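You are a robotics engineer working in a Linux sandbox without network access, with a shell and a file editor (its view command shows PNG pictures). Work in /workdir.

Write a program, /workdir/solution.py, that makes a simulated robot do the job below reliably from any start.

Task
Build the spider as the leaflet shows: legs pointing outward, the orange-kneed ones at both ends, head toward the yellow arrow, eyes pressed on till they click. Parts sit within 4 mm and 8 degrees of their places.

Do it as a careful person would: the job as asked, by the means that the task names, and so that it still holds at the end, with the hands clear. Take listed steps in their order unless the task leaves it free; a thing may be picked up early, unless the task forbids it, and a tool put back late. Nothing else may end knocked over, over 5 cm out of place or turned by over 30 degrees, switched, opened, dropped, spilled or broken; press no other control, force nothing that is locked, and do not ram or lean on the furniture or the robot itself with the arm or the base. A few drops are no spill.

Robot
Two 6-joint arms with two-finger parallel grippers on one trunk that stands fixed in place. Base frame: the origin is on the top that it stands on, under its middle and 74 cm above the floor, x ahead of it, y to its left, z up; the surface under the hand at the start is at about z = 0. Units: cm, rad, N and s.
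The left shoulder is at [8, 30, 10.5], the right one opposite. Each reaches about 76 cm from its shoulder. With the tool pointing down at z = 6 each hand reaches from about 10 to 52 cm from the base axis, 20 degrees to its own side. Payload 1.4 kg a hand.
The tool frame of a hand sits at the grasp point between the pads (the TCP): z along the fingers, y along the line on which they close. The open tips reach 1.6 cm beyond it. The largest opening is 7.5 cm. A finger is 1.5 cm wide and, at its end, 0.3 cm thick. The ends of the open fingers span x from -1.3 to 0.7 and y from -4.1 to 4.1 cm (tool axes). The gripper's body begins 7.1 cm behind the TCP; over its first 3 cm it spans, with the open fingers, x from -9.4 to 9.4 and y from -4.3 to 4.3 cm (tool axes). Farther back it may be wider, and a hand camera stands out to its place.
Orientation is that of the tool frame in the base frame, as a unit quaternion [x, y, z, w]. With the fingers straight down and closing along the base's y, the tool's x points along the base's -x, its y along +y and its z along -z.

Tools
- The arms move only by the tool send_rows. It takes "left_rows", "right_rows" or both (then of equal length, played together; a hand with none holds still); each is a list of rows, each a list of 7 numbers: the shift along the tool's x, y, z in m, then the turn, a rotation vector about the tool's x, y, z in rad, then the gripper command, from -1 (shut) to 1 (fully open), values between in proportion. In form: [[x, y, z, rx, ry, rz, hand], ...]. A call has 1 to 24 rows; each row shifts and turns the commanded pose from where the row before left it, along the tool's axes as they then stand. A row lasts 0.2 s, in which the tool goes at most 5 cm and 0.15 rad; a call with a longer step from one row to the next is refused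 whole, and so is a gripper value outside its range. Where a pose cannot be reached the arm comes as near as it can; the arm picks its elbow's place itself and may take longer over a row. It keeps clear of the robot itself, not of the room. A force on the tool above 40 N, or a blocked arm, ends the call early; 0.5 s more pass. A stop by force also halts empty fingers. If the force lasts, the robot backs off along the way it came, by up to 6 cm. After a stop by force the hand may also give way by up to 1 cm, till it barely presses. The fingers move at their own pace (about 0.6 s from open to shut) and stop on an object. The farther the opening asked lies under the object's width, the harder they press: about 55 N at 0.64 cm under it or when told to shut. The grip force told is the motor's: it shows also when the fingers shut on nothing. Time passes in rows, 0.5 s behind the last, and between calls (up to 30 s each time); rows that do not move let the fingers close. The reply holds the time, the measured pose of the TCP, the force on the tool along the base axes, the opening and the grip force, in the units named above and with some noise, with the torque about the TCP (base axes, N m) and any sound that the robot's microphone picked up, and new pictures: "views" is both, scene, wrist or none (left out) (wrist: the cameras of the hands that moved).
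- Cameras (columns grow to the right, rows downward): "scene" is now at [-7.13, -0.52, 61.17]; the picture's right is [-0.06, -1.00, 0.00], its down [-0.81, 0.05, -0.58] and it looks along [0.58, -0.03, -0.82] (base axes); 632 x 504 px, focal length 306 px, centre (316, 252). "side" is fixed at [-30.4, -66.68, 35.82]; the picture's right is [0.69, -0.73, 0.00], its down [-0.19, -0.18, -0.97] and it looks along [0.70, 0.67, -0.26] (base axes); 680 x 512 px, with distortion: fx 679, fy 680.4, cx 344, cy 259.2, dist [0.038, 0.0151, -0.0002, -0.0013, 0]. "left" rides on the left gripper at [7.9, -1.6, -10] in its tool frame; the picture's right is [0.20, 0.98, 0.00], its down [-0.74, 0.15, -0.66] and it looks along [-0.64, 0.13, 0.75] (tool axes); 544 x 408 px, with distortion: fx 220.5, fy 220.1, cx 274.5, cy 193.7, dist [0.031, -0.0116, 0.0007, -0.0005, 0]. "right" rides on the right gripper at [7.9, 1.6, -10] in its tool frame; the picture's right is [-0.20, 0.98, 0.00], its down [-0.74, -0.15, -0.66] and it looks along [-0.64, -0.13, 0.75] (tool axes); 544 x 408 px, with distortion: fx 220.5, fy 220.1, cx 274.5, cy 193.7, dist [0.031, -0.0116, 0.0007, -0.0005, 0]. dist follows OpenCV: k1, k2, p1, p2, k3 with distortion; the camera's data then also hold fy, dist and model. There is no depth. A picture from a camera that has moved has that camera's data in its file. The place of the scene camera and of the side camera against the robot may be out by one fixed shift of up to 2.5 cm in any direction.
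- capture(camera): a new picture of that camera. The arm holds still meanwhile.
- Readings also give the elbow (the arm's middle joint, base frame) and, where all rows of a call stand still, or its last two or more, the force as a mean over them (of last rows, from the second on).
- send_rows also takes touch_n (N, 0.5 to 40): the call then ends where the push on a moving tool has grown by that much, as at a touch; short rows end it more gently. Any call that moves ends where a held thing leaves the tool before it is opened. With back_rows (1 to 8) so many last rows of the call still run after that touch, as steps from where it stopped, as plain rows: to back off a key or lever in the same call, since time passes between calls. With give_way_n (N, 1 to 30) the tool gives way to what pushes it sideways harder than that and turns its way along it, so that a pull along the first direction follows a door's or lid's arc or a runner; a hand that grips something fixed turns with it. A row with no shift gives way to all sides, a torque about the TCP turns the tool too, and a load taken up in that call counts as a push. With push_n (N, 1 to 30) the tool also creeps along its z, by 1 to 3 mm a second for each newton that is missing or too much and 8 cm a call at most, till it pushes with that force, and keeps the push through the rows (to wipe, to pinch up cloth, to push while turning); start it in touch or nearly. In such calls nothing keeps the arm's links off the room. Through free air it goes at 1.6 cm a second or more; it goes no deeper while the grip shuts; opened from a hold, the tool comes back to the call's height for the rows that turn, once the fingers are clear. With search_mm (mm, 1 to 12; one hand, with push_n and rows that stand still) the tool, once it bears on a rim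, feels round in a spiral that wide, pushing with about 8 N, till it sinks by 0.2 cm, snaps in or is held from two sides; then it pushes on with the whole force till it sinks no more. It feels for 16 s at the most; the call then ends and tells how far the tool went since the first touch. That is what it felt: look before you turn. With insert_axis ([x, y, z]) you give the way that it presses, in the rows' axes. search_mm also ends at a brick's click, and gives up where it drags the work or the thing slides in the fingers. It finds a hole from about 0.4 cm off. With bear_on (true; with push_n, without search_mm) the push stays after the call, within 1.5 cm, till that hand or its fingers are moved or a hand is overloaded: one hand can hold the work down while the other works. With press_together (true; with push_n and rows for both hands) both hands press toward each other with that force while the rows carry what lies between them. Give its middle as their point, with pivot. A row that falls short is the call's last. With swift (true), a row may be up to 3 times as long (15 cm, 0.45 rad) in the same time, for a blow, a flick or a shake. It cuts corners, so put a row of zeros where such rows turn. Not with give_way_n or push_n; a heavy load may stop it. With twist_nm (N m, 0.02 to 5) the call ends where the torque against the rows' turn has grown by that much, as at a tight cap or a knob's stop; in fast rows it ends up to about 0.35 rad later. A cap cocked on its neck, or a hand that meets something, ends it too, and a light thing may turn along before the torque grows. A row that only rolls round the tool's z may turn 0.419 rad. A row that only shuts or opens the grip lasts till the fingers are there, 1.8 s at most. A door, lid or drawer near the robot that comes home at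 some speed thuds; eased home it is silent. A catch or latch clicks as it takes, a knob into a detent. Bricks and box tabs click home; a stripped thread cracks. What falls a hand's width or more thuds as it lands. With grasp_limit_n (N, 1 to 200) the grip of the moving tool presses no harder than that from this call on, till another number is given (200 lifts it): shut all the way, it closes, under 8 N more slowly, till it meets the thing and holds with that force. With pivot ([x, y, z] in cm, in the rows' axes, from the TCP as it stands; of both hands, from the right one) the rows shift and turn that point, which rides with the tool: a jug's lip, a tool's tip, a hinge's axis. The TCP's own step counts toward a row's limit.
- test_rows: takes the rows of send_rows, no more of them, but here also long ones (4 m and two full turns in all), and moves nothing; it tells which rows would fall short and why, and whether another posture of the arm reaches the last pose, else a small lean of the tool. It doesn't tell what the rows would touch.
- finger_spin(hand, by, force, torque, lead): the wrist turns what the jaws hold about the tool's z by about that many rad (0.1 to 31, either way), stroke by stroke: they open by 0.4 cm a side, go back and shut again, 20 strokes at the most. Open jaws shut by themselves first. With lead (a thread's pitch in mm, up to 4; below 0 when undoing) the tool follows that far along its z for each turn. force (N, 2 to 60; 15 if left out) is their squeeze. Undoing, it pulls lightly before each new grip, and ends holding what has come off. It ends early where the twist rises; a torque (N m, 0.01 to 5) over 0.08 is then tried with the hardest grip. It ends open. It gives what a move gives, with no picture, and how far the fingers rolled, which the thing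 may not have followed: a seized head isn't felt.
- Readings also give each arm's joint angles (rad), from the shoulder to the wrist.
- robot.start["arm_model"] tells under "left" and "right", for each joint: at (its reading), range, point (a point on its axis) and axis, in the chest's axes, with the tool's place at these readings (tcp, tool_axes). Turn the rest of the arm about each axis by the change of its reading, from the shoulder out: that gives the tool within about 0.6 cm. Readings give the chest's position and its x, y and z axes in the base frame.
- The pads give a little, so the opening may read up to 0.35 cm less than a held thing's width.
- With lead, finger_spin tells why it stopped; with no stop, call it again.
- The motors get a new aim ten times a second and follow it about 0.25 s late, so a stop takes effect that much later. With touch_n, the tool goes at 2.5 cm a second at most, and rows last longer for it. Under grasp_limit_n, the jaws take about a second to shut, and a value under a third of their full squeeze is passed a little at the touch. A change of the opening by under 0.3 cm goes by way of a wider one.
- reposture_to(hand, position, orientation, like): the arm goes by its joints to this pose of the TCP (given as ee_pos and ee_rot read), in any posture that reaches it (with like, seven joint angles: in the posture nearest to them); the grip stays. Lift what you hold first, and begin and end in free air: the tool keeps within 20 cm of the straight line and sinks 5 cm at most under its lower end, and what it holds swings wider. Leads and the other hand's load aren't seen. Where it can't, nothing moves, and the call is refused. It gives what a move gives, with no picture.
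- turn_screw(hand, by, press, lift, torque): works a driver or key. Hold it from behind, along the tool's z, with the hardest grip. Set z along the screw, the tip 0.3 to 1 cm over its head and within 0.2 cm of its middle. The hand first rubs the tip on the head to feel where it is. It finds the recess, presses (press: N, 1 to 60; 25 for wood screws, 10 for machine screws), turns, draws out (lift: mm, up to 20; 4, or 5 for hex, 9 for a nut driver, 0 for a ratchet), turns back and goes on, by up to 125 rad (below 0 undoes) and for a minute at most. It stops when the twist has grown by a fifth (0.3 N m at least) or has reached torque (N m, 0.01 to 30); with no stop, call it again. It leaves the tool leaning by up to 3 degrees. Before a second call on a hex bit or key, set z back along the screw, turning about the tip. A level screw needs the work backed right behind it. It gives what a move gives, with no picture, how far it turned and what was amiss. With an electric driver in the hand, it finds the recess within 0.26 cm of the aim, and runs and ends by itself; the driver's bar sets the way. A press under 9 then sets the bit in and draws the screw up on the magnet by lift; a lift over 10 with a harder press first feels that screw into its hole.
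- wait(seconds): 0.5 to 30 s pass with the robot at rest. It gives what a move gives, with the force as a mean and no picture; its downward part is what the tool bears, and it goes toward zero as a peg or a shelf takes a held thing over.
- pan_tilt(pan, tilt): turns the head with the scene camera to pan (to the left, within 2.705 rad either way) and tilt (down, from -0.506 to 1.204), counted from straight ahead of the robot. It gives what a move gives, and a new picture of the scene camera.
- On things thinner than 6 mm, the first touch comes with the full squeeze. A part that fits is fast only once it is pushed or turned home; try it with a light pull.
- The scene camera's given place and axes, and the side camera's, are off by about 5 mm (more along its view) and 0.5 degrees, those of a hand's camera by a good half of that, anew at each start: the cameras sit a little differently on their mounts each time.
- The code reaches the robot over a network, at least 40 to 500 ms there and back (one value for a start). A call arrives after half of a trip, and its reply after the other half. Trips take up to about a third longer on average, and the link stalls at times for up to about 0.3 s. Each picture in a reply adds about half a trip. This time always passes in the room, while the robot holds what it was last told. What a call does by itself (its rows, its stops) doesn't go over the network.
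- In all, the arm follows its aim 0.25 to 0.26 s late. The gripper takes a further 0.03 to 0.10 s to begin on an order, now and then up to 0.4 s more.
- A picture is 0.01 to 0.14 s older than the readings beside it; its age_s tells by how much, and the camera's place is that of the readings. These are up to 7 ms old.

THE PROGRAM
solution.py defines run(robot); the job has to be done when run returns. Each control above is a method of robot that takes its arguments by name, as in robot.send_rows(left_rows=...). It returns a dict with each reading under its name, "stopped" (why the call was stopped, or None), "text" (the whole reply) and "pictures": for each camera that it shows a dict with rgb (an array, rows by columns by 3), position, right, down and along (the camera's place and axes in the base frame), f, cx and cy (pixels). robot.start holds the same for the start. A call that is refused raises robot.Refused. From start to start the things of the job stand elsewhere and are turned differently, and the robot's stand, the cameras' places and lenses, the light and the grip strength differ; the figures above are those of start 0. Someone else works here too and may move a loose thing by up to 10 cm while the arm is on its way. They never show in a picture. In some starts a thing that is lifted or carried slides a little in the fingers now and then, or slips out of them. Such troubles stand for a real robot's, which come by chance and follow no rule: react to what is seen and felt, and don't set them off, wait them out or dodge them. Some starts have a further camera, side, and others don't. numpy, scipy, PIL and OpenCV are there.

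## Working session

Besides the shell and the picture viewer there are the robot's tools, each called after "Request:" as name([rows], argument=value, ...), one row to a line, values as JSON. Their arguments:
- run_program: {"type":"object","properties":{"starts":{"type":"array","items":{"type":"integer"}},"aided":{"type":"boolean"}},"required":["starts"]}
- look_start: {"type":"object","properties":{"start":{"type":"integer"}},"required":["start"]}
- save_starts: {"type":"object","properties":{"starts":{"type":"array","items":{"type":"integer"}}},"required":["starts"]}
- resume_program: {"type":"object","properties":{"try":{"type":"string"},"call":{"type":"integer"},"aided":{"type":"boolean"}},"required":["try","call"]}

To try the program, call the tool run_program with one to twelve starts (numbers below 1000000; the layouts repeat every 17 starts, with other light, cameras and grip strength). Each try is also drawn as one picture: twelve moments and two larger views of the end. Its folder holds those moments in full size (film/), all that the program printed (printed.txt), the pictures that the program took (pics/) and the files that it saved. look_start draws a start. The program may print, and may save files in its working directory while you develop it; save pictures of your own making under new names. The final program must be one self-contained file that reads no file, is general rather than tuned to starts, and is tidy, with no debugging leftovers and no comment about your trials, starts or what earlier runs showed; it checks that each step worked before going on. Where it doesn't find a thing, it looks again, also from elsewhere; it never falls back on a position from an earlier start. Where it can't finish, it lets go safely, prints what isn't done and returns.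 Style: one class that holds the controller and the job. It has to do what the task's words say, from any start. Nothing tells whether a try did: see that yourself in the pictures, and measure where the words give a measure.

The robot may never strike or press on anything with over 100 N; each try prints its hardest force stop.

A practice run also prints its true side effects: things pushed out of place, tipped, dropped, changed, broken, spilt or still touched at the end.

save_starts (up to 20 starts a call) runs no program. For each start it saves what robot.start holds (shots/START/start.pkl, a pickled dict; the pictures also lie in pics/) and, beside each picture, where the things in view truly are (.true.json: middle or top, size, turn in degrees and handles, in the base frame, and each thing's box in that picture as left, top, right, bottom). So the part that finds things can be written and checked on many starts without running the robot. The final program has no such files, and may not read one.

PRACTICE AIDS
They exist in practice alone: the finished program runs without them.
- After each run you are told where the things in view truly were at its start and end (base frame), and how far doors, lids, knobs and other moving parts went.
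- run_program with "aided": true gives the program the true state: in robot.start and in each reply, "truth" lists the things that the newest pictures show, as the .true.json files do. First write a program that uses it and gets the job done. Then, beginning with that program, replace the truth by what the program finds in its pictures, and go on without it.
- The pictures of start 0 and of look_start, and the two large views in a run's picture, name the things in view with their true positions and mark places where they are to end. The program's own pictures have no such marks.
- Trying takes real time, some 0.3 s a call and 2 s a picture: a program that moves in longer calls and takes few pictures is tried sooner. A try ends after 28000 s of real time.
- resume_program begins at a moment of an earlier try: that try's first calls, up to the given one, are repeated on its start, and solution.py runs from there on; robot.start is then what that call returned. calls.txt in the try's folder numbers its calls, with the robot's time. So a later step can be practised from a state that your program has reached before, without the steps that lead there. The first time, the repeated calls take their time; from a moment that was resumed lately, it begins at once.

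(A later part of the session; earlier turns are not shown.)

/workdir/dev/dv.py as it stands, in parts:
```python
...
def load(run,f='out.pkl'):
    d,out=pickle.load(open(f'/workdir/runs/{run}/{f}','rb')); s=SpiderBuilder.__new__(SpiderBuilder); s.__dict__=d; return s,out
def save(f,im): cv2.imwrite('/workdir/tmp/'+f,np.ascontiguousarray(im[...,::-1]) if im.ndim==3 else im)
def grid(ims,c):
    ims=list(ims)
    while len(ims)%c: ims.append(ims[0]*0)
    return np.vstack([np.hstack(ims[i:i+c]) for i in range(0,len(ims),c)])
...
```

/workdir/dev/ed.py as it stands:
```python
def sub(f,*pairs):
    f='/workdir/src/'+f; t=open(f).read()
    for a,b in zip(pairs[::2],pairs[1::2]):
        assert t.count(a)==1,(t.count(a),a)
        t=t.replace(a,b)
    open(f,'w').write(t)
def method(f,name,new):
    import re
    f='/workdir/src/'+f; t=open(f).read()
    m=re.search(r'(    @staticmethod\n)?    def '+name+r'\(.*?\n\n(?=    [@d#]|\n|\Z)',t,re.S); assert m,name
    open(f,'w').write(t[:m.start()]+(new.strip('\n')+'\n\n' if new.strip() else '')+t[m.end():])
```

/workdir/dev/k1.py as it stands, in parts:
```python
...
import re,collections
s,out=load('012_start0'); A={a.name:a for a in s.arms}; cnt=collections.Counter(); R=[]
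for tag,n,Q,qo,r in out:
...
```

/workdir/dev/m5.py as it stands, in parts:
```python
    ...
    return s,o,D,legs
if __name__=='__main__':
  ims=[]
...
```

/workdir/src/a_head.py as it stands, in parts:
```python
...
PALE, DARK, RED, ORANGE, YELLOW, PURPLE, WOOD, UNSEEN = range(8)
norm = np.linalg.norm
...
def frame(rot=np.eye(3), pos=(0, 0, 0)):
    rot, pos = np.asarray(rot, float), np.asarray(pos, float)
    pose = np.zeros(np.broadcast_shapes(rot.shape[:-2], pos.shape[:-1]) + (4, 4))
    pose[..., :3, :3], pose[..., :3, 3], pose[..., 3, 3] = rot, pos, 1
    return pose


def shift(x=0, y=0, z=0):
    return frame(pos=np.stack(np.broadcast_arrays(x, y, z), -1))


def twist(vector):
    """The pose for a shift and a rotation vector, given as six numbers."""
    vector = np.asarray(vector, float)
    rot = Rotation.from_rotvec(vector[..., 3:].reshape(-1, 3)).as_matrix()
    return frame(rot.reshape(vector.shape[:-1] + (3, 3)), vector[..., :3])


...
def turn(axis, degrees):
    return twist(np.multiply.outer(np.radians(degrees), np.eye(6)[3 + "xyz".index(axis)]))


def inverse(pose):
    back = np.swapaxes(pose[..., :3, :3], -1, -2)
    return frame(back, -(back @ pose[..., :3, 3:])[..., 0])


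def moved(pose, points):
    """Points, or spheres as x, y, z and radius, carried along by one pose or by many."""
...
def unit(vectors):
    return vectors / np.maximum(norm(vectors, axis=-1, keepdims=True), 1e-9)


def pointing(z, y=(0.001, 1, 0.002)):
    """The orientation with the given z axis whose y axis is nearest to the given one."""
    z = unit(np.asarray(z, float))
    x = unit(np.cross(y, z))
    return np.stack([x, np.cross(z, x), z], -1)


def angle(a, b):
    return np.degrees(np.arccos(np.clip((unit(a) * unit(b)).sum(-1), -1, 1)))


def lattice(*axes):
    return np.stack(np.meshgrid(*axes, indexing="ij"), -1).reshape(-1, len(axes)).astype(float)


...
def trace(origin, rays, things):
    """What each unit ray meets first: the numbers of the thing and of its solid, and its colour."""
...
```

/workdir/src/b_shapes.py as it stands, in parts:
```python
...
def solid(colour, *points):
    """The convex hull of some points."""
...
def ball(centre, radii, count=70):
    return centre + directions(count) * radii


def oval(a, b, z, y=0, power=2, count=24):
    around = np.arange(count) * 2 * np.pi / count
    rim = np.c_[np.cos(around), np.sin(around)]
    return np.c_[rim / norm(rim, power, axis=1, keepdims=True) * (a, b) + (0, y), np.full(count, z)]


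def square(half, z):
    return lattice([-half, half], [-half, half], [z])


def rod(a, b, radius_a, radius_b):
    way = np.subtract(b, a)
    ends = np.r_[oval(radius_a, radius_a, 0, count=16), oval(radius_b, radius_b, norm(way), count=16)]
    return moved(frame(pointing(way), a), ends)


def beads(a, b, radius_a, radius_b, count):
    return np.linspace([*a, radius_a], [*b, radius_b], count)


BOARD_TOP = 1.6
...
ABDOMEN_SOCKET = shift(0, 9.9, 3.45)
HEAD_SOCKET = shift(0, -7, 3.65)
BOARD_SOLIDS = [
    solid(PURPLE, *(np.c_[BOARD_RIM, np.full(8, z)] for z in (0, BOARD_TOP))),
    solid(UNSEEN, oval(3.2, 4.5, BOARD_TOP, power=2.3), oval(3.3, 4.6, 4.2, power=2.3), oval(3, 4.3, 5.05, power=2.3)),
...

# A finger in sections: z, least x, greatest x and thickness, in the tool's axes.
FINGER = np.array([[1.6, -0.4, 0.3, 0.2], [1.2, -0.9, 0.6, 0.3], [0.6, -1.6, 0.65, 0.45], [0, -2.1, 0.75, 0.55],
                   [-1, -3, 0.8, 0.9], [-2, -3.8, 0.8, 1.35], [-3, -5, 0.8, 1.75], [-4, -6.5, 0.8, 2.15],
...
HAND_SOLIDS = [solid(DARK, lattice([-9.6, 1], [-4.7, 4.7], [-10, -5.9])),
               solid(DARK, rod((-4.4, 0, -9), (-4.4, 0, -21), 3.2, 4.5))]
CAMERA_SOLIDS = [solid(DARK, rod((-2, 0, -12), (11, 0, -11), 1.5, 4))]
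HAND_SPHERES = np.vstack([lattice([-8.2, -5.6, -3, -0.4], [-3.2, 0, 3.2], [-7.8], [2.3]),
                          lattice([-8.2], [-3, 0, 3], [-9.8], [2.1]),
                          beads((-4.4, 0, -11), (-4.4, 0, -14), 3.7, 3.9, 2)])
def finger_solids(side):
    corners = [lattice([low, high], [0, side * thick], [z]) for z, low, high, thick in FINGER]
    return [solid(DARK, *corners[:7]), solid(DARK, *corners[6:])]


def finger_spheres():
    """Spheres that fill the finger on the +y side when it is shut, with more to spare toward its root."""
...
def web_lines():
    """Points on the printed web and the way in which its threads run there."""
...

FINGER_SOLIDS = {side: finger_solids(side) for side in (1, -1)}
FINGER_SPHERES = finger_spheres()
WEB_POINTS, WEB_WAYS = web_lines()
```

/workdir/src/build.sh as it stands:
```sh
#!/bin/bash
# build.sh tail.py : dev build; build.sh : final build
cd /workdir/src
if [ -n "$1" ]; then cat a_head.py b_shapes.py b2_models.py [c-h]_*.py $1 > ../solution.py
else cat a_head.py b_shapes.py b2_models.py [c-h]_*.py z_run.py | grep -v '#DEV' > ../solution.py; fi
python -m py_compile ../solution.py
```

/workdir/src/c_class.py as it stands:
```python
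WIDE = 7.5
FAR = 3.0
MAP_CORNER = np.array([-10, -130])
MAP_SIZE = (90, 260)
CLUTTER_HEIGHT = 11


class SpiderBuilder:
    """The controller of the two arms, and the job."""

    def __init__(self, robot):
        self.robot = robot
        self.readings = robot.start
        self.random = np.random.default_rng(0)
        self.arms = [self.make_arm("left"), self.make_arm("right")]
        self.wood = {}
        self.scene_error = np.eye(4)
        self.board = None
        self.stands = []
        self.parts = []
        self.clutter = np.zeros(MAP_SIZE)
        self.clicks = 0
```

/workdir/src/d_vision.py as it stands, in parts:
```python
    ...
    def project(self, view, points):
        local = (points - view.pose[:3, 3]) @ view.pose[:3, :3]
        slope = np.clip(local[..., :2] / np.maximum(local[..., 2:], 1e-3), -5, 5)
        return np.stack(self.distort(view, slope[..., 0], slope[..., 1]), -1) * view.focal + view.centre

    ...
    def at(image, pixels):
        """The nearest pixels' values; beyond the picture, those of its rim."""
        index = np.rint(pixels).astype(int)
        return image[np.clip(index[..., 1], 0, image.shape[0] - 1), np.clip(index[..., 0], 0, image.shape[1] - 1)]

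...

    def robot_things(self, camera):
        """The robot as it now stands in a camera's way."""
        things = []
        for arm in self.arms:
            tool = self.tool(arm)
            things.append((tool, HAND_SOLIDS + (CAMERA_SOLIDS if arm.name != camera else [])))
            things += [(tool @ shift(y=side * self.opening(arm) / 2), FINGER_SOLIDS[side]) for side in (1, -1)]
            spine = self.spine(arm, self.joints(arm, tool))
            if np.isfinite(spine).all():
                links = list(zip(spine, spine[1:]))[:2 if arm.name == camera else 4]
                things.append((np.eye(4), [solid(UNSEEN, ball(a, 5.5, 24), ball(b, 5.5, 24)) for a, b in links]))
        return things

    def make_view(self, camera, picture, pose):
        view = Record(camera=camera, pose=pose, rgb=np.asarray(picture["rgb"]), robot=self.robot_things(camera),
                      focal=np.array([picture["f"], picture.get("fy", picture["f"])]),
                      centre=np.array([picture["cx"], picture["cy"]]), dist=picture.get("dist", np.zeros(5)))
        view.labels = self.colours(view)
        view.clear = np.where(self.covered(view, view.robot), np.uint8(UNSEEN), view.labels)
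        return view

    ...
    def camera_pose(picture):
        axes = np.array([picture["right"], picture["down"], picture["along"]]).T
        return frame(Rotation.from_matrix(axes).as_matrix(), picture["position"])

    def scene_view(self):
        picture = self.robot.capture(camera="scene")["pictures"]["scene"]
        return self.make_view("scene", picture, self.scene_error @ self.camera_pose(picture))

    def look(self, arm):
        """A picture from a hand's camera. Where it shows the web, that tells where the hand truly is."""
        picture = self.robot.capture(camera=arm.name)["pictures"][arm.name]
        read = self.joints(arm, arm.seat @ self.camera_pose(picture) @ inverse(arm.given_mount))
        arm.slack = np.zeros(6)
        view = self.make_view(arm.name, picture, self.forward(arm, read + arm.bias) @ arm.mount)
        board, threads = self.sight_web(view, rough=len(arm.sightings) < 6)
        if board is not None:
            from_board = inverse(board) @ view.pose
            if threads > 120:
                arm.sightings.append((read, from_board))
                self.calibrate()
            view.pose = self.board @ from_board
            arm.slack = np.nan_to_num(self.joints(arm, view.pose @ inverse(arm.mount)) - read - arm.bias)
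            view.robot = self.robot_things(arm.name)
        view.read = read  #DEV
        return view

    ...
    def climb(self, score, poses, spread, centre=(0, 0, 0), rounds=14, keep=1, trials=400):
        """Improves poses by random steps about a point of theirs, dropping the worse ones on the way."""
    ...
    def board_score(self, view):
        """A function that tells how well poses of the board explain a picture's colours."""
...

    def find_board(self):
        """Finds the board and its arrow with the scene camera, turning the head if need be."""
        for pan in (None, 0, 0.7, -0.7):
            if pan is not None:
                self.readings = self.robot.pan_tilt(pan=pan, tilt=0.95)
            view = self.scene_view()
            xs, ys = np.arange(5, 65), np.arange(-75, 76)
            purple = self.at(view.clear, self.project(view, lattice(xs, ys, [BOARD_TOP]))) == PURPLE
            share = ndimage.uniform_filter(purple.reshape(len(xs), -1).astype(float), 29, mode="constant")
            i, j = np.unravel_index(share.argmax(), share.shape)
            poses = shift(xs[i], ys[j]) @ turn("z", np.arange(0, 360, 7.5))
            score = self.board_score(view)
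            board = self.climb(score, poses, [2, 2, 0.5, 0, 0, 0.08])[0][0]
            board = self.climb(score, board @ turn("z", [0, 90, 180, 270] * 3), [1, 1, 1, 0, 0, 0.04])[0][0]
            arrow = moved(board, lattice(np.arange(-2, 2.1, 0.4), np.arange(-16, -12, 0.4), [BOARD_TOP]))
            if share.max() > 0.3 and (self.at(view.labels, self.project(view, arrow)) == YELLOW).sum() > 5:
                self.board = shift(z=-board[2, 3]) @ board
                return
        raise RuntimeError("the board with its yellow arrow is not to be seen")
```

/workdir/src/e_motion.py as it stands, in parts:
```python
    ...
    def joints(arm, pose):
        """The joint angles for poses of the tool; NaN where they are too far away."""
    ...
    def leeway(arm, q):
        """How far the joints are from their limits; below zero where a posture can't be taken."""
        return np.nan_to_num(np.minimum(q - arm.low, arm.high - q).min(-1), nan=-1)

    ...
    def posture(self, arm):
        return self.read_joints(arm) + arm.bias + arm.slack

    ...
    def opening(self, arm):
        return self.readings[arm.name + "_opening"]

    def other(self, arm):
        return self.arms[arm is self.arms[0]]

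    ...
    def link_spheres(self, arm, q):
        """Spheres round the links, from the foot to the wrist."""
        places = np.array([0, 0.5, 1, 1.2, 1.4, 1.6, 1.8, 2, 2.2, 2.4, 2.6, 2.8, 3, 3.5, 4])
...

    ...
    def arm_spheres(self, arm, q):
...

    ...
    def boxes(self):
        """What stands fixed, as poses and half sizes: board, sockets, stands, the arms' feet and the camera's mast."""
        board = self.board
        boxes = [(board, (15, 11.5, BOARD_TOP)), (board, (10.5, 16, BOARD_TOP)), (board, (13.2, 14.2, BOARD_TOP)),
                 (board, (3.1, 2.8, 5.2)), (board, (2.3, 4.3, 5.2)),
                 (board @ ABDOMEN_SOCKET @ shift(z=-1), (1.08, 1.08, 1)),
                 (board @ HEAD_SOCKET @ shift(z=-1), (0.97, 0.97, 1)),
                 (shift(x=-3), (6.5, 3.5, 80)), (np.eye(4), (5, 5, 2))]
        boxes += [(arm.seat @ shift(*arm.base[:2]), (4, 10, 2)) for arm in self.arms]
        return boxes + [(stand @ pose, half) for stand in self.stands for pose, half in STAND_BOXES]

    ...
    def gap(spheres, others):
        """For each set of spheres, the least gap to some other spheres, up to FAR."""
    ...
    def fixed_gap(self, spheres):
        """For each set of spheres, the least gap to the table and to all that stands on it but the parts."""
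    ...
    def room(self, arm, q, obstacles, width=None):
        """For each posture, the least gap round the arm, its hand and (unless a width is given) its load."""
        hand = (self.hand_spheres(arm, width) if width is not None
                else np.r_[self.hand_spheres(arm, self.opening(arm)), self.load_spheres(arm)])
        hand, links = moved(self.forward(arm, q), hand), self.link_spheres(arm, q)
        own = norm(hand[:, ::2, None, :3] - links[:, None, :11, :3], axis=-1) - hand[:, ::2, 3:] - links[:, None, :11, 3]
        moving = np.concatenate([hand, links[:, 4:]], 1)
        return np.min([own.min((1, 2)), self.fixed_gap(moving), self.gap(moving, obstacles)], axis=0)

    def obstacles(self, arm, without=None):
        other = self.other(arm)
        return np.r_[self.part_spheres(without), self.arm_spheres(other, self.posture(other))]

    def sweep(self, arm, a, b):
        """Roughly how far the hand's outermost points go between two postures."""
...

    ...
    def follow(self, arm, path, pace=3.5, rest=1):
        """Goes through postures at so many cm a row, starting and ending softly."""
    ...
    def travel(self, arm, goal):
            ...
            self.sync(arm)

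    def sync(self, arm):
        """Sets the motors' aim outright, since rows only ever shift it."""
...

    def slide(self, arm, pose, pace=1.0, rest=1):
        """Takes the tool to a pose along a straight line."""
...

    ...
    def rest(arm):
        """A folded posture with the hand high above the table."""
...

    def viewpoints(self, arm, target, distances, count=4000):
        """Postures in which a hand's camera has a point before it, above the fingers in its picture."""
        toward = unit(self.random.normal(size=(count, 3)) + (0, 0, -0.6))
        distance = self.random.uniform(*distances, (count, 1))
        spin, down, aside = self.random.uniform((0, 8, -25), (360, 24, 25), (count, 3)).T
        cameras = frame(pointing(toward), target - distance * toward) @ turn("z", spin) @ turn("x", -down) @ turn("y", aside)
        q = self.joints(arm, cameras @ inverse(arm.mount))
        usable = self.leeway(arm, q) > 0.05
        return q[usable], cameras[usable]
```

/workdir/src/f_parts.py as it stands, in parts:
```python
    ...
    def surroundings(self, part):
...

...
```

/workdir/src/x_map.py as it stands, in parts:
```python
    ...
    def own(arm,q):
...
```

```bash
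cd /workdir/dev; python - <<'E'
from dv import *
import re,collections
s,out=load('012_start0')
print(collections.Counter(re.sub(r'(-?[\d.]+,? ?)+','#',r) for *_,r in out))
E
cat > ../src/b2_models.py <<'E'
def pinches(centre, across, width, depths, cost=0.0):
    """Poses of the tool that pinch a point along a line, from all round; each with its width and its cost."""
    around = frame(pointing(across), centre) @ turn("x", [90, -90])[:, None] @ turn("y", np.arange(0, 360, 15))
    return [(pose @ shift(0.15, 0, depth - 1.6), width, cost + 1.5 * (depths[0] - depth))
            for pose in around.reshape(-1, 4, 4) for depth in depths]


def make_shape(name, solids, spheres, centre, peg, rests, grasps, spins=(0,)):
    """A kind of part, with its origin where it meets its seat. It can lie with any of its rests pointing down."""
    poses, widths, costs = map(np.array, zip(*grasps))
    hand = np.concatenate([moved(poses @ shift(y=side * (widths / 2 + 0.15)), FINGER_SPHERES * (1, side, 1, 1))
                           for side in (1, -1)] + [moved(poses, HAND_SPHERES)], 1)
    clear = np.all([((hand[..., :3] @ s.planes[:, :3].T + s.planes[:, 3]).max(-1) > 0.9 * hand[..., 3]).all(1)
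                    for s in solids], axis=0)
    corners = np.vstack([s.corners for s in solids])
    rests = inverse(frame(pointing(-np.array(rests, float), (0.002, 1, 0.0001))))
    return Record(name=name, solids=solids, spheres=spheres, centre=np.array(centre, float), peg=peg, corners=corners,
                  colour=solids[0].colour, radius=norm(corners - centre, axis=1).max(), spins=turn("z", spins),
                  rests=shift(z=-moved(rests, corners)[..., 2].min(1)) @ rests,
                  grasps=poses[clear], widths=widths[clear], costs=costs[clear])


def peg_solid(half):
    return solid(PALE, square(half, 0), square(half, -1.45), square(half - 0.1, -1.6))


def leg_shape(name, colour, knee, ankle, foot):
    hip, knee, ankle, foot = (np.array([x, 0, z]) for x, z in ((0, 0.92), knee, ankle, (foot, -3.4)))
    solids = [solid(DARK, rod((0, 0, 0), (0, 0, 1.25), 0.62, 0.6)), solid(DARK, rod(hip, knee, 0.61, 0.61)),
              solid(colour, ball(knee, 0.77)), solid(DARK, rod(knee, ankle, 0.62, 0.5)), solid(colour, ball(ankle, 0.6)),
              solid(DARK, rod(ankle, foot, 0.5, 0.21), ball(foot, 0.21, 20)), peg_solid(0.41)]
    spheres = np.r_[beads((0, 0, -1.2), (0, 0, 0.2), 0.5, 0.6, 3), beads(hip, knee, 0.65, 0.75, 9),
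                    beads(knee, ankle, 0.7, 0.6, 8)[1:], beads(ankle, foot, 0.55, 0.25, 9)[1:]]
    grasps = []
    for a, b, share, cost in ((hip, knee, 0.45, 0), (hip, knee, 0.65, 0.6), (knee, ankle, 0.35, 3)):
        for roll in range(-75, 91, 15):
            across = Rotation.from_rotvec(np.radians(roll) * unit(b - a)).apply([0, 1, 0])
            grasps += pinches(a + share * (b - a), across, 1.2, (1.3, 0.45), cost + abs(roll) / 15)
    return make_shape(name, solids, spheres, (knee[0], 0, 2.5), 1.6, [(0.03, 1, 0), (0.03, -1, 0)], grasps)


def abdomen_shape():
    centre, radii = np.array([0, 0, 2.94]), np.array([2.88, 4.81, 2.8])
    solids = [solid(DARK, ball(centre, radii, 300)), solid(DARK, oval(1.13, 1.13, 0), oval(1.13, 1.13, 1.2)), peg_solid(0.63)]
    for mirror in np.array([[1, 1, 1], [-1, 1, 1]]):
        solids.append(solid(PALE, rod((0.5, 4.2, 2.77), (0.5, 5.6, 2.57), 0.42, 0.17) * mirror))
        for apex, half, slope in ((-0.8, 1.32, 0.91), (1.06, 1.63, 0.77), (2.83, 1.32, 0.86)):
            x, back = lattice(np.linspace(0, half, 5), [0, 0.63]).T
            flat = np.c_[x, apex - back - slope * x]
            chevron = np.c_[flat, radii[2] * np.sqrt(1 - ((flat / radii[:2]) ** 2).sum(1)) + 0.03] * mirror
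            solids.append(solid(ORANGE, centre + chevron, centre + 0.97 * chevron))
    spheres = np.r_[[[0, y, 2.94, r] for y, r in ((0, 2.88), (1.6, 2.62), (-1.6, 2.62), (2.9, 1.93), (-2.9, 1.93), (5, 0.8))],
                    beads((0, 0, -1), (0, 0, 0.6), 0.75, 1.2, 3)]
    rolled = {roll: np.array([np.cos(np.radians(roll)), 0, np.sin(np.radians(roll))]) for roll in range(-90, 211, 15)}
    grasps = sum((pinches(centre, rolled[roll], 5.7, (2, 0.9), abs(roll) / 45) for roll in range(-75, 91, 15)), [])
    return make_shape("abdomen", solids, spheres, centre, 1.6, [rolled[roll] for roll in (-90, *range(-30, 211, 30))], grasps)


def head_shape():
    rings = ((1.3, 0), (2.3, 0.83), (2.4, 2.14), (2.21, 2.62))
    solids = [solid(DARK, *(oval(a, 0.8 * a, z, power=2.6) for a, z in rings)), peg_solid(0.52)]
    spheres = [beads((0, 0, -1.1), (0, 0, -0.3), 0.62, 0.7, 2)]
    for mirror in np.array([[1, 1, 1], [-1, 1, 1]]):
        root, bend, tip, stud = mirror * np.array([(0.9, -1.4, 1.2), (1, -2.85, 0.85), (0.75, -3.3, -1.05), STUDS[0][:3, 3]])
        solids += [solid(PALE, rod(root, bend, 0.5, 0.47)), solid(PALE, rod(bend, tip, 0.47, 0.06)),
                   solid(PALE, stud + np.r_[oval(0.39, 0.39, -0.2), oval(0.39, 0.39, 0.81), oval(0.29, 0.29, 0.93)])]
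        spheres += [lattice([1.1 * mirror[0]], [-0.6, 0.6], [1.4], [1.32]), [[*stud[:2], 3.1, 0.45]],
                    beads(root, bend, 0.5, 0.5, 3)[1:], beads(bend, tip, 0.5, 0.15, 4)[1:]]
    centre = (0, 0, 1.5)
    grasps = (pinches(centre, (1, 0, 0), 4.75, (1.2, 0.6)) + pinches((0, 0, 2), (0, 1, 0), 3.8, (0.8, 0.3), 2)
              + pinches(centre, (1, 0.5, 0), 4.65, (1.2, 0.6), 2) + pinches(centre, (1, -0.5, 0), 4.65, (1.2, 0.6), 2)
              + pinches((0, 0, -0.9), (1, 0, 0), 1.05, (0.6,), 4) + pinches((0, 0, -0.9), (0, 1, 0), 1.05, (0.6,), 4))
    rests = [(0, -0.19, -0.98), (0, 0.87, -0.48), (0, 1, -0.05), (0, 0.5, 0.86), (0, -0.5, 0.86),
             (1, 0, -0.1), (-1, 0, -0.1), (0.8, 0, -0.6), (-0.8, 0, -0.6)]
    return make_shape("head", solids, np.vstack(spheres), centre, 1.6, rests, grasps)


def eye_shape():
    dome = [oval(0.83 * np.cos(a), 0.83 * np.cos(a), 1.16 + 0.78 * np.sin(a)) for a in np.radians([0, 20, 40, 60, 78])]
    spins = np.arange(0, 360, 30)
    grasps = sum((pinches((0, 0, 0.8), across, 1.62, (0.55,)) for across in turn("z", spins[:6])[:, :3, 0]), [])
    grasps += pinches((0, 0, 0.95), (0, 0, 1), 1.9, (0.5,), 4)
    return make_shape("eye", [solid(RED, oval(0.83, 0.83, 0), *dome)], beads((0, 0, 0.7), (0, 0, 1.1), 0.85, 0.85, 2),
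                      (0, 0, 0.95), 0.93, [(0, 0, -1), (1, 0, 0.1), (0.2, 0, 1)], grasps, spins)


FINGER_SOLIDS = {side: finger_solids(side) for side in (1, -1)}
FINGER_SPHERES = finger_spheres()
WEB_POINTS, WEB_WAYS = web_lines()
LONG_LEG = leg_shape("long leg", ORANGE, (4.92, 5.6), (10.47, 2.68), 13.72)
SHORT_LEG = leg_shape("short leg", PALE, (3.92, 4.42), (8.38, 2.1), 11.03)
ABDOMEN, HEAD, EYE = abdomen_shape(), head_shape(), eye_shape()


E
python - <<'E'
from ed import *
sub('b_shapes.py','''FINGER_SOLIDS = {side: finger_solids(side) for side in (1, -1)}
FINGER_SPHERES = finger_spheres()
WEB_POINTS, WEB_WAYS = web_lines()


''','','HEAD_SOCKET = shift(0, -7, 3.65)\n','HEAD_SOCKET = shift(0, -7, 3.65)\nSTUDS = [shift(1.18, 0, 2.62), shift(-1.18, 0, 2.62)]\n',
'\n# A finger in','''STAND_SOCKETS = shift(0, np.array([-6.3, -2.1, 2.1, 6.3]), 4.8)
STAND_BOXES = [(np.eye(4), (16, 8.5, 1.2)), (np.eye(4), (0.9, 7.2, 4.8))]
STAND_SOLIDS = [solid(WOOD, moved(pose, lattice(*[(-h, h) for h in half]))) for pose, half in STAND_BOXES]

# A finger in''')
sub('b2_models.py','frame(pointing(across), centre)','frame(pointing(across, (0.001, 0, 1)), centre)')
sub('e_motion.py','''        own = norm(hand[:, ::2, None, :3] - links[:, None, :11, :3], axis=-1) - hand[:, ::2, 3:] - links[:, None, :11, 3]
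''','''        own = norm(hand[:, :, None, :3] - links[:, None, :6, :3], axis=-1) - hand[:, :, 3:] - links[:, None, :6, 3]
''','''        return np.min([own.min((1, 2)), self.fixed_gap(moving), self.gap(moving, obstacles)], axis=0)''',
'''        off_axis = (links[:, -1, :2] - arm.base[:2])[:, None] @ np.stack([np.cos(q[:, :1]), np.sin(q[:, :1])], 1) - 7
        return np.min([own.min((1, 2)), off_axis.ravel(), self.fixed_gap(moving), self.gap(moving, obstacles)], axis=0)''',
'self.arm_spheres(other, self.posture(other))]','self.arm_spheres(other, self.posture(other)) + (0, 0, 0, 3)]',
'(4, 10, 2))','(4, 11, 2.5))')
E
cd ..; src/build.sh x_map.py; cd dev; time python -c "
from dv import *
for x in (LONG_LEG,SHORT_LEG,ABDOMEN,HEAD,EYE): print(x.name,len(x.grasps),x.radius,x.rests[:,2,3],x.rests[:,2,:3])
import resource;print(resource.getrusage(0).ru_maxrss/1e3)
"
```

```text
Counter({'every row is in reach': 94, "left hand would fall short: row #(row #: the arm would meet the robot's body; short by #cm and #rad; no clear posture reaches the last pose from here; it does with the tool turned by [#] rad about the base axes)": 36, "right hand would fall short: row #(row #: the arm would meet the robot's body; short by #cm and #rad; no clear posture reaches the last pose from here; it does with the tool turned by [#] rad about the base axes)": 35, 'right hand would fall short: row #(row #: the arm would meet the other arm; short by #cm and #rad; no clear posture reaches the last pose from here)': 21, "left hand would fall short: row #(row #: the arm would meet the robot's body; short by #cm and #rad; no clear posture reaches the last pose from here)": 15, 'right hand would fall short: row #(row #: the arm would meet the other arm; short by #cm and #rad; no clear posture reaches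 the last pose from here; it does with the tool turned by [#] rad about the base axes)': 13, "right hand would fall short: row #(row #: the arm would meet the robot's body; short by #cm and #rad; no clear posture reaches the last pose from here)": 9, 'right hand would fall short: row #(row #: the arm would meet the other arm; short by #cm and #rad; another posture of the arm reaches the last pose)': 5, "left hand would fall short: row #(row #: the arm would meet the robot's body; short by #cm and #rad; another posture of the arm reaches the last pose)": 2})
long leg 1722 10.795502449009579 [0.91 0.92] [[-0.03 -1.    0.  ]
 [-0.03  1.    0.  ]]
short leg 1572 9.434276685731984 [0.88 0.89] [[-0.03 -1.    0.  ]
 [-0.03  1.    0.  ]]
abdomen 570 5.656718778702306 [1.6  1.38 2.88 4.32 5.38 5.76 5.38 4.33 2.87 1.39] [[-0.    0.    1.  ]
 [-0.87  0.    0.5 ]
 [-1.    0.    0.  ]
 [-0.87  0.   -0.5 ]
 [-0.5   0.   -0.87]
 [-0.    0.   -1.  ]
 [ 0.5   0.   -0.87]
 [ 0.87  0.   -0.5 ]
 [ 1.    0.   -0.  ]
 [ 0.87  0.    0.5 ]]
head 312 4.278153699447487 [1.67 1.21 1.81 3.21 3.21 2.21 2.21 1.34 1.34] [[ 0.    0.19  0.98]
 [ 0.   -0.88  0.48]
 [ 0.   -1.    0.05]
 [ 0.   -0.5  -0.86]
 [ 0.    0.5  -0.86]
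 [-1.    0.    0.1 ]
 [ 1.    0.    0.1 ]
 [-0.8   0.    0.6 ]
 [ 0.8   0.    0.6 ]]
eye 336 1.2615070352558484 [0.   0.94 1.92] [[ 0.    0.    1.  ]
 [-1.    0.   -0.1 ]
 [-0.2   0.   -0.98]]
1203.288
real	0m2.589s
user	0m1.822s
sys	0m0.970s
```

```bash
cd /workdir/dev; df -h /workdir | tail -1; python - <<'E'
from ed import *
sub('b2_models.py','''    clear = np.all([((hand[..., :3] @ s.planes[:, :3].T + s.planes[:, 3]).max(-1) > 0.9 * hand[..., 3]).all(1)
                    for s in solids], axis=0)
''','''    clear = np.ones(len(poses), bool)
    for piece in solids:
        owners, inside = np.repeat(np.arange(len(poses)), hand.shape[1]), hand.reshape(-1, 4)
        for plane in np.random.default_rng(0).permutation(piece.planes):
            behind = inside[:, :3] @ plane[:3] + plane[3] < 0.9 * inside[:, 3]
            owners, inside = owners[behind], inside[behind]
        clear[owners] = False
''')
method('e_motion.py','viewpoints','''
    def park(self, arm):
        if self.sweep(arm, self.posture(arm), self.rest(arm)) > 4:
            self.travel(arm, self.rest(arm))

    def raise_arms(self):
        """Takes both hands straight up from where they start, then folds the arms."""
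        for arm in self.arms:
            self.slide(arm, shift(z=3) @ self.tool(arm) @ turn("y", -8), pace=2, rest=0)
            self.slide(arm, shift(x=-3, z=9) @ self.tool(arm) @ turn("y", -25), pace=3, rest=0)
            arm.width = AJAR
            self.follow(arm, [self.rest(arm)])
            self.sync(arm)

    def look_at(self, arm, target, distance, earlier=(), steep=(30, 70), part=None, merit=lambda q: 0):
        """A picture of a point from about that far and that steeply, past all that is in the way, and from
        another side than some earlier ones."""
        toward = unit(self.random.normal(size=(12000, 3)) + (0, 0, -0.9))
        stretch, spin, down, aside = self.random.uniform((0, 0, 15, -30), (1, 360, 27, 30), (len(toward), 4)).T
        lenses = target - distance * (0.9 + 1.3 * stretch[:, None] ** 2) * toward
        cameras = frame(pointing(toward), lenses) @ turn("z", spin) @ turn("x", -down) @ turn("y", aside)
        q = self.joints(arm, cameras @ inverse(arm.mount))
        usable = self.leeway(arm, q) > 0.05
        q, lenses, toward, stretch = q[usable], lenses[usable], toward[usable], stretch[usable]
        slope = np.degrees(np.arcsin(-toward[:, 2]))
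        cost = self.sweep(arm, q, self.posture(arm)) / 100 + 3 * stretch ** 2 + np.abs(slope - np.clip(slope, *steep)) / 5
        for view in earlier:
            cost += 3 * np.exp(-(angle(toward, target - view.pose[:3, 3]) / 45) ** 2)
        links = self.link_spheres(arm, q)[:, :8]
        along = np.clip(((target - links[..., :3]) * toward[:, None]).sum(-1), 0, distance)[..., None]
        cost += 5 * (norm(target - along * toward[:, None] - links[..., :3], axis=-1) < links[..., 3] + 1).any(1)
        if part:
            things = self.surroundings(part) + self.arm_things(self.other(arm), arm.name)
            for point in moved(part.pose, part.shape.spheres[:10, :3]):
                cost += 8 * (trace(point, unit(lenses - point), things)[0] >= 0) / len(part.shape.spheres[:10])
        q, obstacles = q[np.argsort(cost - merit(q))], self.obstacles(arm)
        for first in range(0, len(q), 40):
            free = q[first:first + 40][self.room(arm, q[first:first + 40], obstacles) > 1.8]
            if len(free):
                self.travel(arm, free[0])
                return self.look(arm)
        raise RuntimeError(f"the {arm.name} hand finds no place to look from")
''')
method('d_vision.py','robot_things','''
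    def arm_things(self, arm, camera):
        """An arm as it now stands in a camera's way."""
        tool, spine = self.tool(arm), self.spine(arm, self.posture(arm))
        links = list(zip(spine, spine[1:], (4.8, 5.5, 5.5, 5.5)))[:2 if arm.name == camera else 4]
        return [(tool, HAND_SOLIDS + (CAMERA_SOLIDS if arm.name != camera else [])),
                *((tool @ shift(y=side * self.opening(arm) / 2), FINGER_SOLIDS[side]) for side in (1, -1)),
                (np.eye(4), [solid(UNSEEN, ball(a, radius, 24), ball(b, radius, 24)) for a, b, radius in links])]

    def robot_things(self, camera):
        return [thing for arm in self.arms for thing in self.arm_things(arm, camera)]
''')
method('d_vision.py','scene_view','')
method('d_vision.py','find_board','''
    def find_board(self):
        """Where the scene camera shows the board and its arrow, or None."""
        picture = self.robot.capture(camera="scene")["pictures"]["scene"]
        view = self.make_view("scene", picture, self.camera_pose(picture))
        xs, ys = np.arange(5, 65), np.arange(-75, 76)
        purple = self.at(view.clear, self.project(view, lattice(xs, ys, [BOARD_TOP]))) == PURPLE
        share = ndimage.uniform_filter(purple.reshape(len(xs), -1).astype(float), 29, mode="constant")
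        i, j = np.unravel_index(share.argmax(), share.shape)
        poses = shift(xs[i], ys[j]) @ turn("z", np.arange(0, 360, 7.5))
        score = self.board_score(view)
        board = self.climb(score, poses, [2, 2, 0.5, 0, 0, 0.08])[0][0]
        board = self.climb(score, board @ turn("z", [0, 90, 180, 270] * 3), [1, 1, 1, 0, 0, 0.04])[0][0]
        arrow = moved(board, lattice(np.arange(-2, 2.1, 0.4), np.arange(-16, -12, 0.4), [BOARD_TOP]))
        if share.max() > 0.3 and (self.at(view.labels, self.project(view, arrow)) == YELLOW).sum() > 5:
            return shift(z=-board[2, 3]) @ board
        return None

    def get_bearings(self):
        """Finds the board, turning the head and swinging the arms aside if need be, and calibrates both arms on it."""
        for pan, swing in ((0, 0), (0, 0.7), (0.6, 0.9), (-0.6, 0.9), (0.6, -0.5), (-0.6, -0.5)):
            self.readings = self.robot.pan_tilt(pan=pan, tilt=0.95)
            for arm in self.arms:
                arm.sightings = []
                self.follow(arm, [self.rest(arm) + np.eye(6)[0] * swing * arm.side])
            self.board = self.find_board()
            if self.board is None:
                continue
            for arm in sorted(self.arms, key=lambda arm: norm(arm.base - self.board[:3, 3])):
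                postures = [self.rest(arm)]
                while len(arm.sightings) < 10 and len(postures) < len(arm.sightings) + 7:
                    self.look_at(arm, self.board[:3, 3], 24, steep=(48, 90),
                                 merit=lambda q: 2 * np.minimum(cdist(q, postures).min(1), 1.1))
                    postures.append(self.posture(arm))
                self.park(arm)
            self.calibrated = min(len(arm.sightings) for arm in self.arms) > 4
            if self.calibrated:
                return
        raise RuntimeError("the board with its yellow arrow is not to be seen")
''')
sub('d_vision.py','if threads > 120:','if threads > 120 and not self.calibrated:','rough=len(arm.sightings) < 6','rough=not self.calibrated and len(arm.sightings) < 6')
sub('c_class.py','        self.scene_error = np.eye(4)\n','        self.calibrated = False\n','FAR = 3.0\n','AJAR = 2.6\nFAR = 3.0\n')
E
cat > ../src/x_survey.py <<'E'
import pickle,time
def run(robot):
    np.set_printoptions(precision=2,suppress=True)
    s=SpiderBuilder(robot); out={}
    try:
        s.raise_arms(); s.get_bearings(); print([len(a.sightings) for a in s.arms],round(time.process_time()),s.readings['time'])
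        V=out['survey']=[]
        for t in lattice([38,20,0,-20,-38],[38,16],[2])[:,[1,0,2]]+(0,s.board[1,3],0):
            arm=s.arms[int(t[1]<0)]; s.park(s.other(arm))
            V.append(s.look_at(arm,t,28,V[-3:],(48,90)))
        print(round(time.process_time()),s.readings['time'])
    finally:
        s.robot=None; pickle.dump((s.__dict__,out),open('out.pkl','wb'))
E
../src/build.sh x_survey.py
cat > fake.py <<'E'
# kinematic stand-in for the robot: no physics, pictures are the start's own
from dv import *
class Fake:
    class Refused(Exception): pass
    def __init__(f,n):
        f.start=pickle.load(open(f'/workdir/shots/{n}/start.pkl','rb')); f.r=dict(f.start,stopped=None,text='',time=0); f.calls=0
        f.T={h:frame(Rotation.from_quat(f.r[h+'_ee_rot']).as_matrix(),f.r[h+'_ee_pos']) for h in('left','right')}
        f.M={h:inverse(f.T[h])@SpiderBuilder.camera_pose(f.start['pictures'][h]) for h in f.T}
    def read(f):
        f.calls+=1
        for h,T in f.T.items(): f.r[h+'_ee_pos']=T[:3,3]; f.r[h+'_ee_rot']=Rotation.from_matrix(T[:3,:3]).as_quat()
        return dict(f.r)
    def send_rows(f,**k):
        for h in f.T:
            for row in k.get(h+'_rows',[]):
                assert norm(row[:3])<.05 and norm(row[3:6])<.15,row
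                f.T[h]=f.T[h]@twist(np.array(row[:6])*np.repeat([100,1],3)); f.r[h+'_opening']=(row[6]+1)*3.75; f.r['time']+=.2
        return f.read()
    def reposture_to(f,hand,position,orientation,like): f.T[hand]=frame(Rotation.from_quat(orientation).as_matrix(),position); return f.read()
    def pan_tilt(f,**k): return f.read()
    def wait(f,**k): return f.read()
    def test_rows(f,**k): return dict(text='every row is in reach')
    def capture(f,camera):
        p=dict(f.start['pictures'][camera])
        if camera in f.T: C=f.T[camera]@f.M[camera]; p.update(right=C[:3,0],down=C[:3,1],along=C[:3,2],position=C[:3,3])
        return dict(pictures={camera:p})
if __name__=='__main__':
    import os; os.chdir('/tmp')
    SpiderBuilder.sight_web=lambda s,v,rough:(s.board,200)
    run(Fake(0))
E
time python fake.py
```

```text
/dev/vda        252G  2.4G   79G   3% /
[10, 10] 4 97.40000000000084
4 128.80000000000123
real	0m3.340s
user	0m4.157s
sys	0m0.172s
```

Request:
run_program(starts=[26,20,29], aided=true)

```text
start 26: the program crashed; ended at 89 s after 39 calls; force stops 0; side effects: none; picture: runs/013_start26/film.png
truly, at the start (base frame, cm): web board middle [39.3, 39.4, 2.6], turned -90.0 degrees; long spider leg middle [35.8, 8.9, 6.1], turned 11.0 degrees; long spider leg middle [35.0, 13.0, 6.1], turned 11.0 degrees; short spider leg middle [35.3, 4.5, 5.5], turned 11.0 degrees; short spider leg middle [32.8, 16.9, 5.5], turned 11.0 degrees; short spider leg middle [40.5, 61.9, 5.5], turned -4.0 degrees; short spider leg middle [41.0, 70.3, 5.5], turned -4.0 degrees; long spider leg middle [42.1, 66.0, 6.1], turned -4.0 degrees; long spider leg middle [42.6, 74.4, 6.1], turned -4.0 degrees; spider abdomen middle [14.0,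 -3.3, 3.6], turned -66.0 degrees; spider head middle [9.0, 70.0, 2.1], turned 112.0 degrees; spider eye middle [19.5, 59.7, 1.0], turned -35.0 degrees; spider eye middle [31.3, 59.2, 1.0], turned 52.0 degrees; blue plug middle [39.1, -26.2, 0.7], turned 180.0 degrees; red plug middle [30.7, -23.2, 0.7], turned 180.0 degrees; black plug middle [22.3, -25.2, 0.7], turned 180.0 degrees
truly, at the end (base frame, cm): web board middle [39.3, 39.4, 2.6], turned -90.0 degrees; long spider leg middle [35.8, 8.9, 6.1], turned 11.0 degrees; long spider leg middle [35.0, 13.0, 6.1], turned 11.0 degrees; short spider leg middle [35.3, 4.5, 5.5], turned 11.0 degrees; short spider leg middle [32.8, 16.9, 5.5], turned 11.0 degrees; short spider leg middle [40.5, 61.9, 5.5], turned -4.0 degrees; short spider leg middle [41.0, 70.3, 5.5], turned -4.0 degrees; long spider leg middle [42.1, 66.0, 6.1], turned -4.0 degrees; long spider leg middle [42.6, 74.4, 6.1], turned -4.0 degrees; spider abdomen middle [14.0, -3.3, 3.6], turned -66.0 degrees; spider head middle [9.0, 70.0, 2.1], turned 112.0 degrees; spider eye middle [19.5, 59.7, 1.0], turned -35.0 degrees; spider eye middle [31.3, 59.2, 1.0], turned 52.0 degrees; red plug middle [30.7, -23.2, 0.7], turned 180.0 degrees; black plug middle [22.3, -25.2, 0.7], turned 180.0 degrees; blue plug middle [39.1, -26.2, 0.7], turned 180.0 degrees
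Traceback (most recent call last):
  File "solution.py", line 997, in run
    s.raise_arms(); s.get_bearings(); print([len(a.sightings) for a in s.arms],round(time.process_time()),s.readings['time'])
                    ~~~~~~~~~~~~~~^^
  File "solution.py", line 585, in get_bearings
    self.look_at(arm, self.board[:3, 3], 24, steep=(48, 90),
    ~~~~~~~~~~~~^^^^^^^^^^^^^^^^^^^^^^^^^^^^^^^^^^^^^^^^^^^^
  File "solution.py", line 897, in look_at
    raise RuntimeError(f"the {arm.name} hand finds no place to look from")
RuntimeError: the right hand finds no place to look from

start 20: the program ran to its end; ended at 214 s after 87 calls; force stops 0; side effects: none; picture: runs/013_start20/film.png
truly, at the start (base frame, cm): web board middle [33.8, -0.5, 2.6], turned -93.0 degrees; long spider leg middle [42.9, -31.4, 6.1], turned -6.0 degrees; long spider leg middle [43.4, -27.2, 6.1], turned -6.0 degrees; short spider leg middle [41.2, -35.4, 5.5], turned -6.0 degrees; short spider leg middle [42.5, -22.9, 5.5], turned -6.0 degrees; short spider leg middle [37.7, 22.1, 5.5], turned 2.0 degrees; short spider leg middle [37.3, 30.5, 5.5], turned 2.0 degrees; long spider leg middle [38.9, 26.3, 6.1], turned 2.0 degrees; long spider leg middle [38.5, 34.7, 6.1], turned 2.0 degrees; spider abdomen middle [29.1, -31.2, 4.8], turned 16.0 degrees; spider head middle [12.4, 33.4, 2.0], turned -121.0 degrees; spider eye middle [23.8, 22.0, 2.2], turned -115.0 degrees; spider eye middle [27.1, 16.2, 0.8], turned 114.0 degrees; parts stand middle [36.6, -28.6, 2.4], turned -96.0 degrees; parts stand middle [32.2, 28.1, 2.4], turned -88.0 degrees; yellow plug middle [34.9, -46.0, 0.7], turned 176.0 degrees
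truly, at the end (base frame, cm): web board middle [33.8, -0.5, 2.6], turned -93.0 degrees; long spider leg middle [42.9, -31.4, 6.1], turned -6.0 degrees; long spider leg middle [43.4, -27.2, 6.1], turned -6.0 degrees; short spider leg middle [41.2, -35.4, 5.5], turned -6.0 degrees; short spider leg middle [42.5, -22.9, 5.5], turned -6.0 degrees; short spider leg middle [37.7, 22.1, 5.5], turned 2.0 degrees; short spider leg middle [37.3, 30.5, 5.5], turned 2.0 degrees; long spider leg middle [38.9, 26.3, 6.1], turned 2.0 degrees; long spider leg middle [38.5, 34.7, 6.1], turned 2.0 degrees; spider abdomen middle [29.1, -31.2, 4.8], turned 16.0 degrees; spider head middle [12.4, 33.4, 2.0], turned -121.0 degrees; spider eye middle [23.8, 22.0, 2.2], turned -115.0 degrees; spider eye middle [27.1, 16.2, 0.8], turned 114.0 degrees; green plug middle [26.5, -48.0, 0.7], turned 176.0 degrees; parts stand middle [32.2, 28.1, 2.4], turned -88.0 degrees; black plug middle [22.3, -65.2, 0.7], turned 180.0 degrees
truly, parts that move: brown prop box lid flap turns from 90 (shut) to 0 (open) degrees: 0 at the start, 0 to 0 on the way, 0 at the end
[10, 10] 22 169.2
22 213.7

start 29: the program ran to its end; ended at 180 s after 86 calls; force stops 0; side effects: none; picture: runs/013_start29/film.png
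truly, at the start (base frame, cm): web board middle [36.7, 1.9, 2.6], turned -87.0 degrees; long spider leg middle [44.8, -31.7, 6.1], turned -3.0 degrees; long spider leg middle [45.0, -27.5, 6.1], turned -3.0 degrees; short spider leg middle [43.2, -35.8, 5.5], turned -3.0 degrees; short spider leg middle [43.9, -23.3, 5.5], turned -3.0 degrees; short spider leg middle [43.4, 21.6, 5.5], turned -1.0 degrees; short spider leg middle [43.5, 30.0, 5.5], turned -1.0 degrees; long spider leg middle [44.8, 25.8, 6.1], turned -1.0 degrees; long spider leg middle [44.9, 34.2, 6.1], turned -1.0 degrees; spider abdomen middle [17.7, -31.6, 3.6], turned 142.0 degrees; spider head middle [21.9, 28.7, 3.8], turned -79.0 degrees; spider eye middle [29.0, 21.1, 2.2], turned 163.0 degrees; spider eye middle [34.9, 26.5, 2.2], turned -7.0 degrees; parts stand middle [38.2, 28.0, 2.4], turned -91.0 degrees; parts stand middle [38.3, -29.2, 2.4], turned -93.0 degrees; yellow plug middle [34.9, -46.0, 0.7], turned 176.0 degrees
truly, at the end (base frame, cm): web board middle [36.7, 1.9, 2.6], turned -87.0 degrees; long spider leg middle [44.8, -31.7, 6.1], turned -3.0 degrees; long spider leg middle [45.0, -27.5, 6.1], turned -3.0 degrees; short spider leg middle [43.2, -35.8, 5.5], turned -3.0 degrees; short spider leg middle [43.9, -23.3, 5.5], turned -3.0 degrees; short spider leg middle [43.4, 21.6, 5.5], turned -1.0 degrees; short spider leg middle [43.5, 30.0, 5.5], turned -1.0 degrees; long spider leg middle [44.8, 25.8, 6.1], turned -1.0 degrees; long spider leg middle [44.9, 34.2, 6.1], turned -1.0 degrees; spider abdomen middle [17.7, -31.6, 3.6], turned 142.0 degrees; spider head middle [21.9, 28.7, 3.8], turned -79.0 degrees; spider eye middle [29.0, 21.1, 2.2], turned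 163.0 degrees; spider eye middle [34.9, 26.5, 2.2], turned -7.0 degrees; green plug middle [26.5, -48.0, 0.7], turned 176.0 degrees; yellow plug middle [34.9, -46.0, 0.7], turned 176.0 degrees; parts stand middle [38.2, 28.0, 2.4], turned -91.0 degrees
truly, parts that move: brown prop box lid flap turns from 90 (shut) to 0 (open) degrees: 0 at the start, 0 to 0 on the way, 0 at the end
[10, 10] 19 142.6
20 179.4
```

```bash
cd /workdir; ls runs/013_start26/pics | head -8; cd dev; python - <<'E'
from dv import *
import glob
s,o=load('013_start29')
ims=[v.rgb for v in o['survey']]
f=sorted(glob.glob('/workdir/runs/013_start26/pics/*scene.png'))
ims+=[cv2.imread(f[-1])[...,::-1],cv2.imread('/workdir/start0/pics/000_side.png')[...,::-1]]
save('a.png',grid([cv2.resize(i,(440,330),interpolation=cv2.INTER_AREA) for i in ims],4))
E
```

```text
000_left.json
000_left.png
000_right.json
000_right.png
000_scene.json
000_scene.png
000_side.json
000_side.png
```

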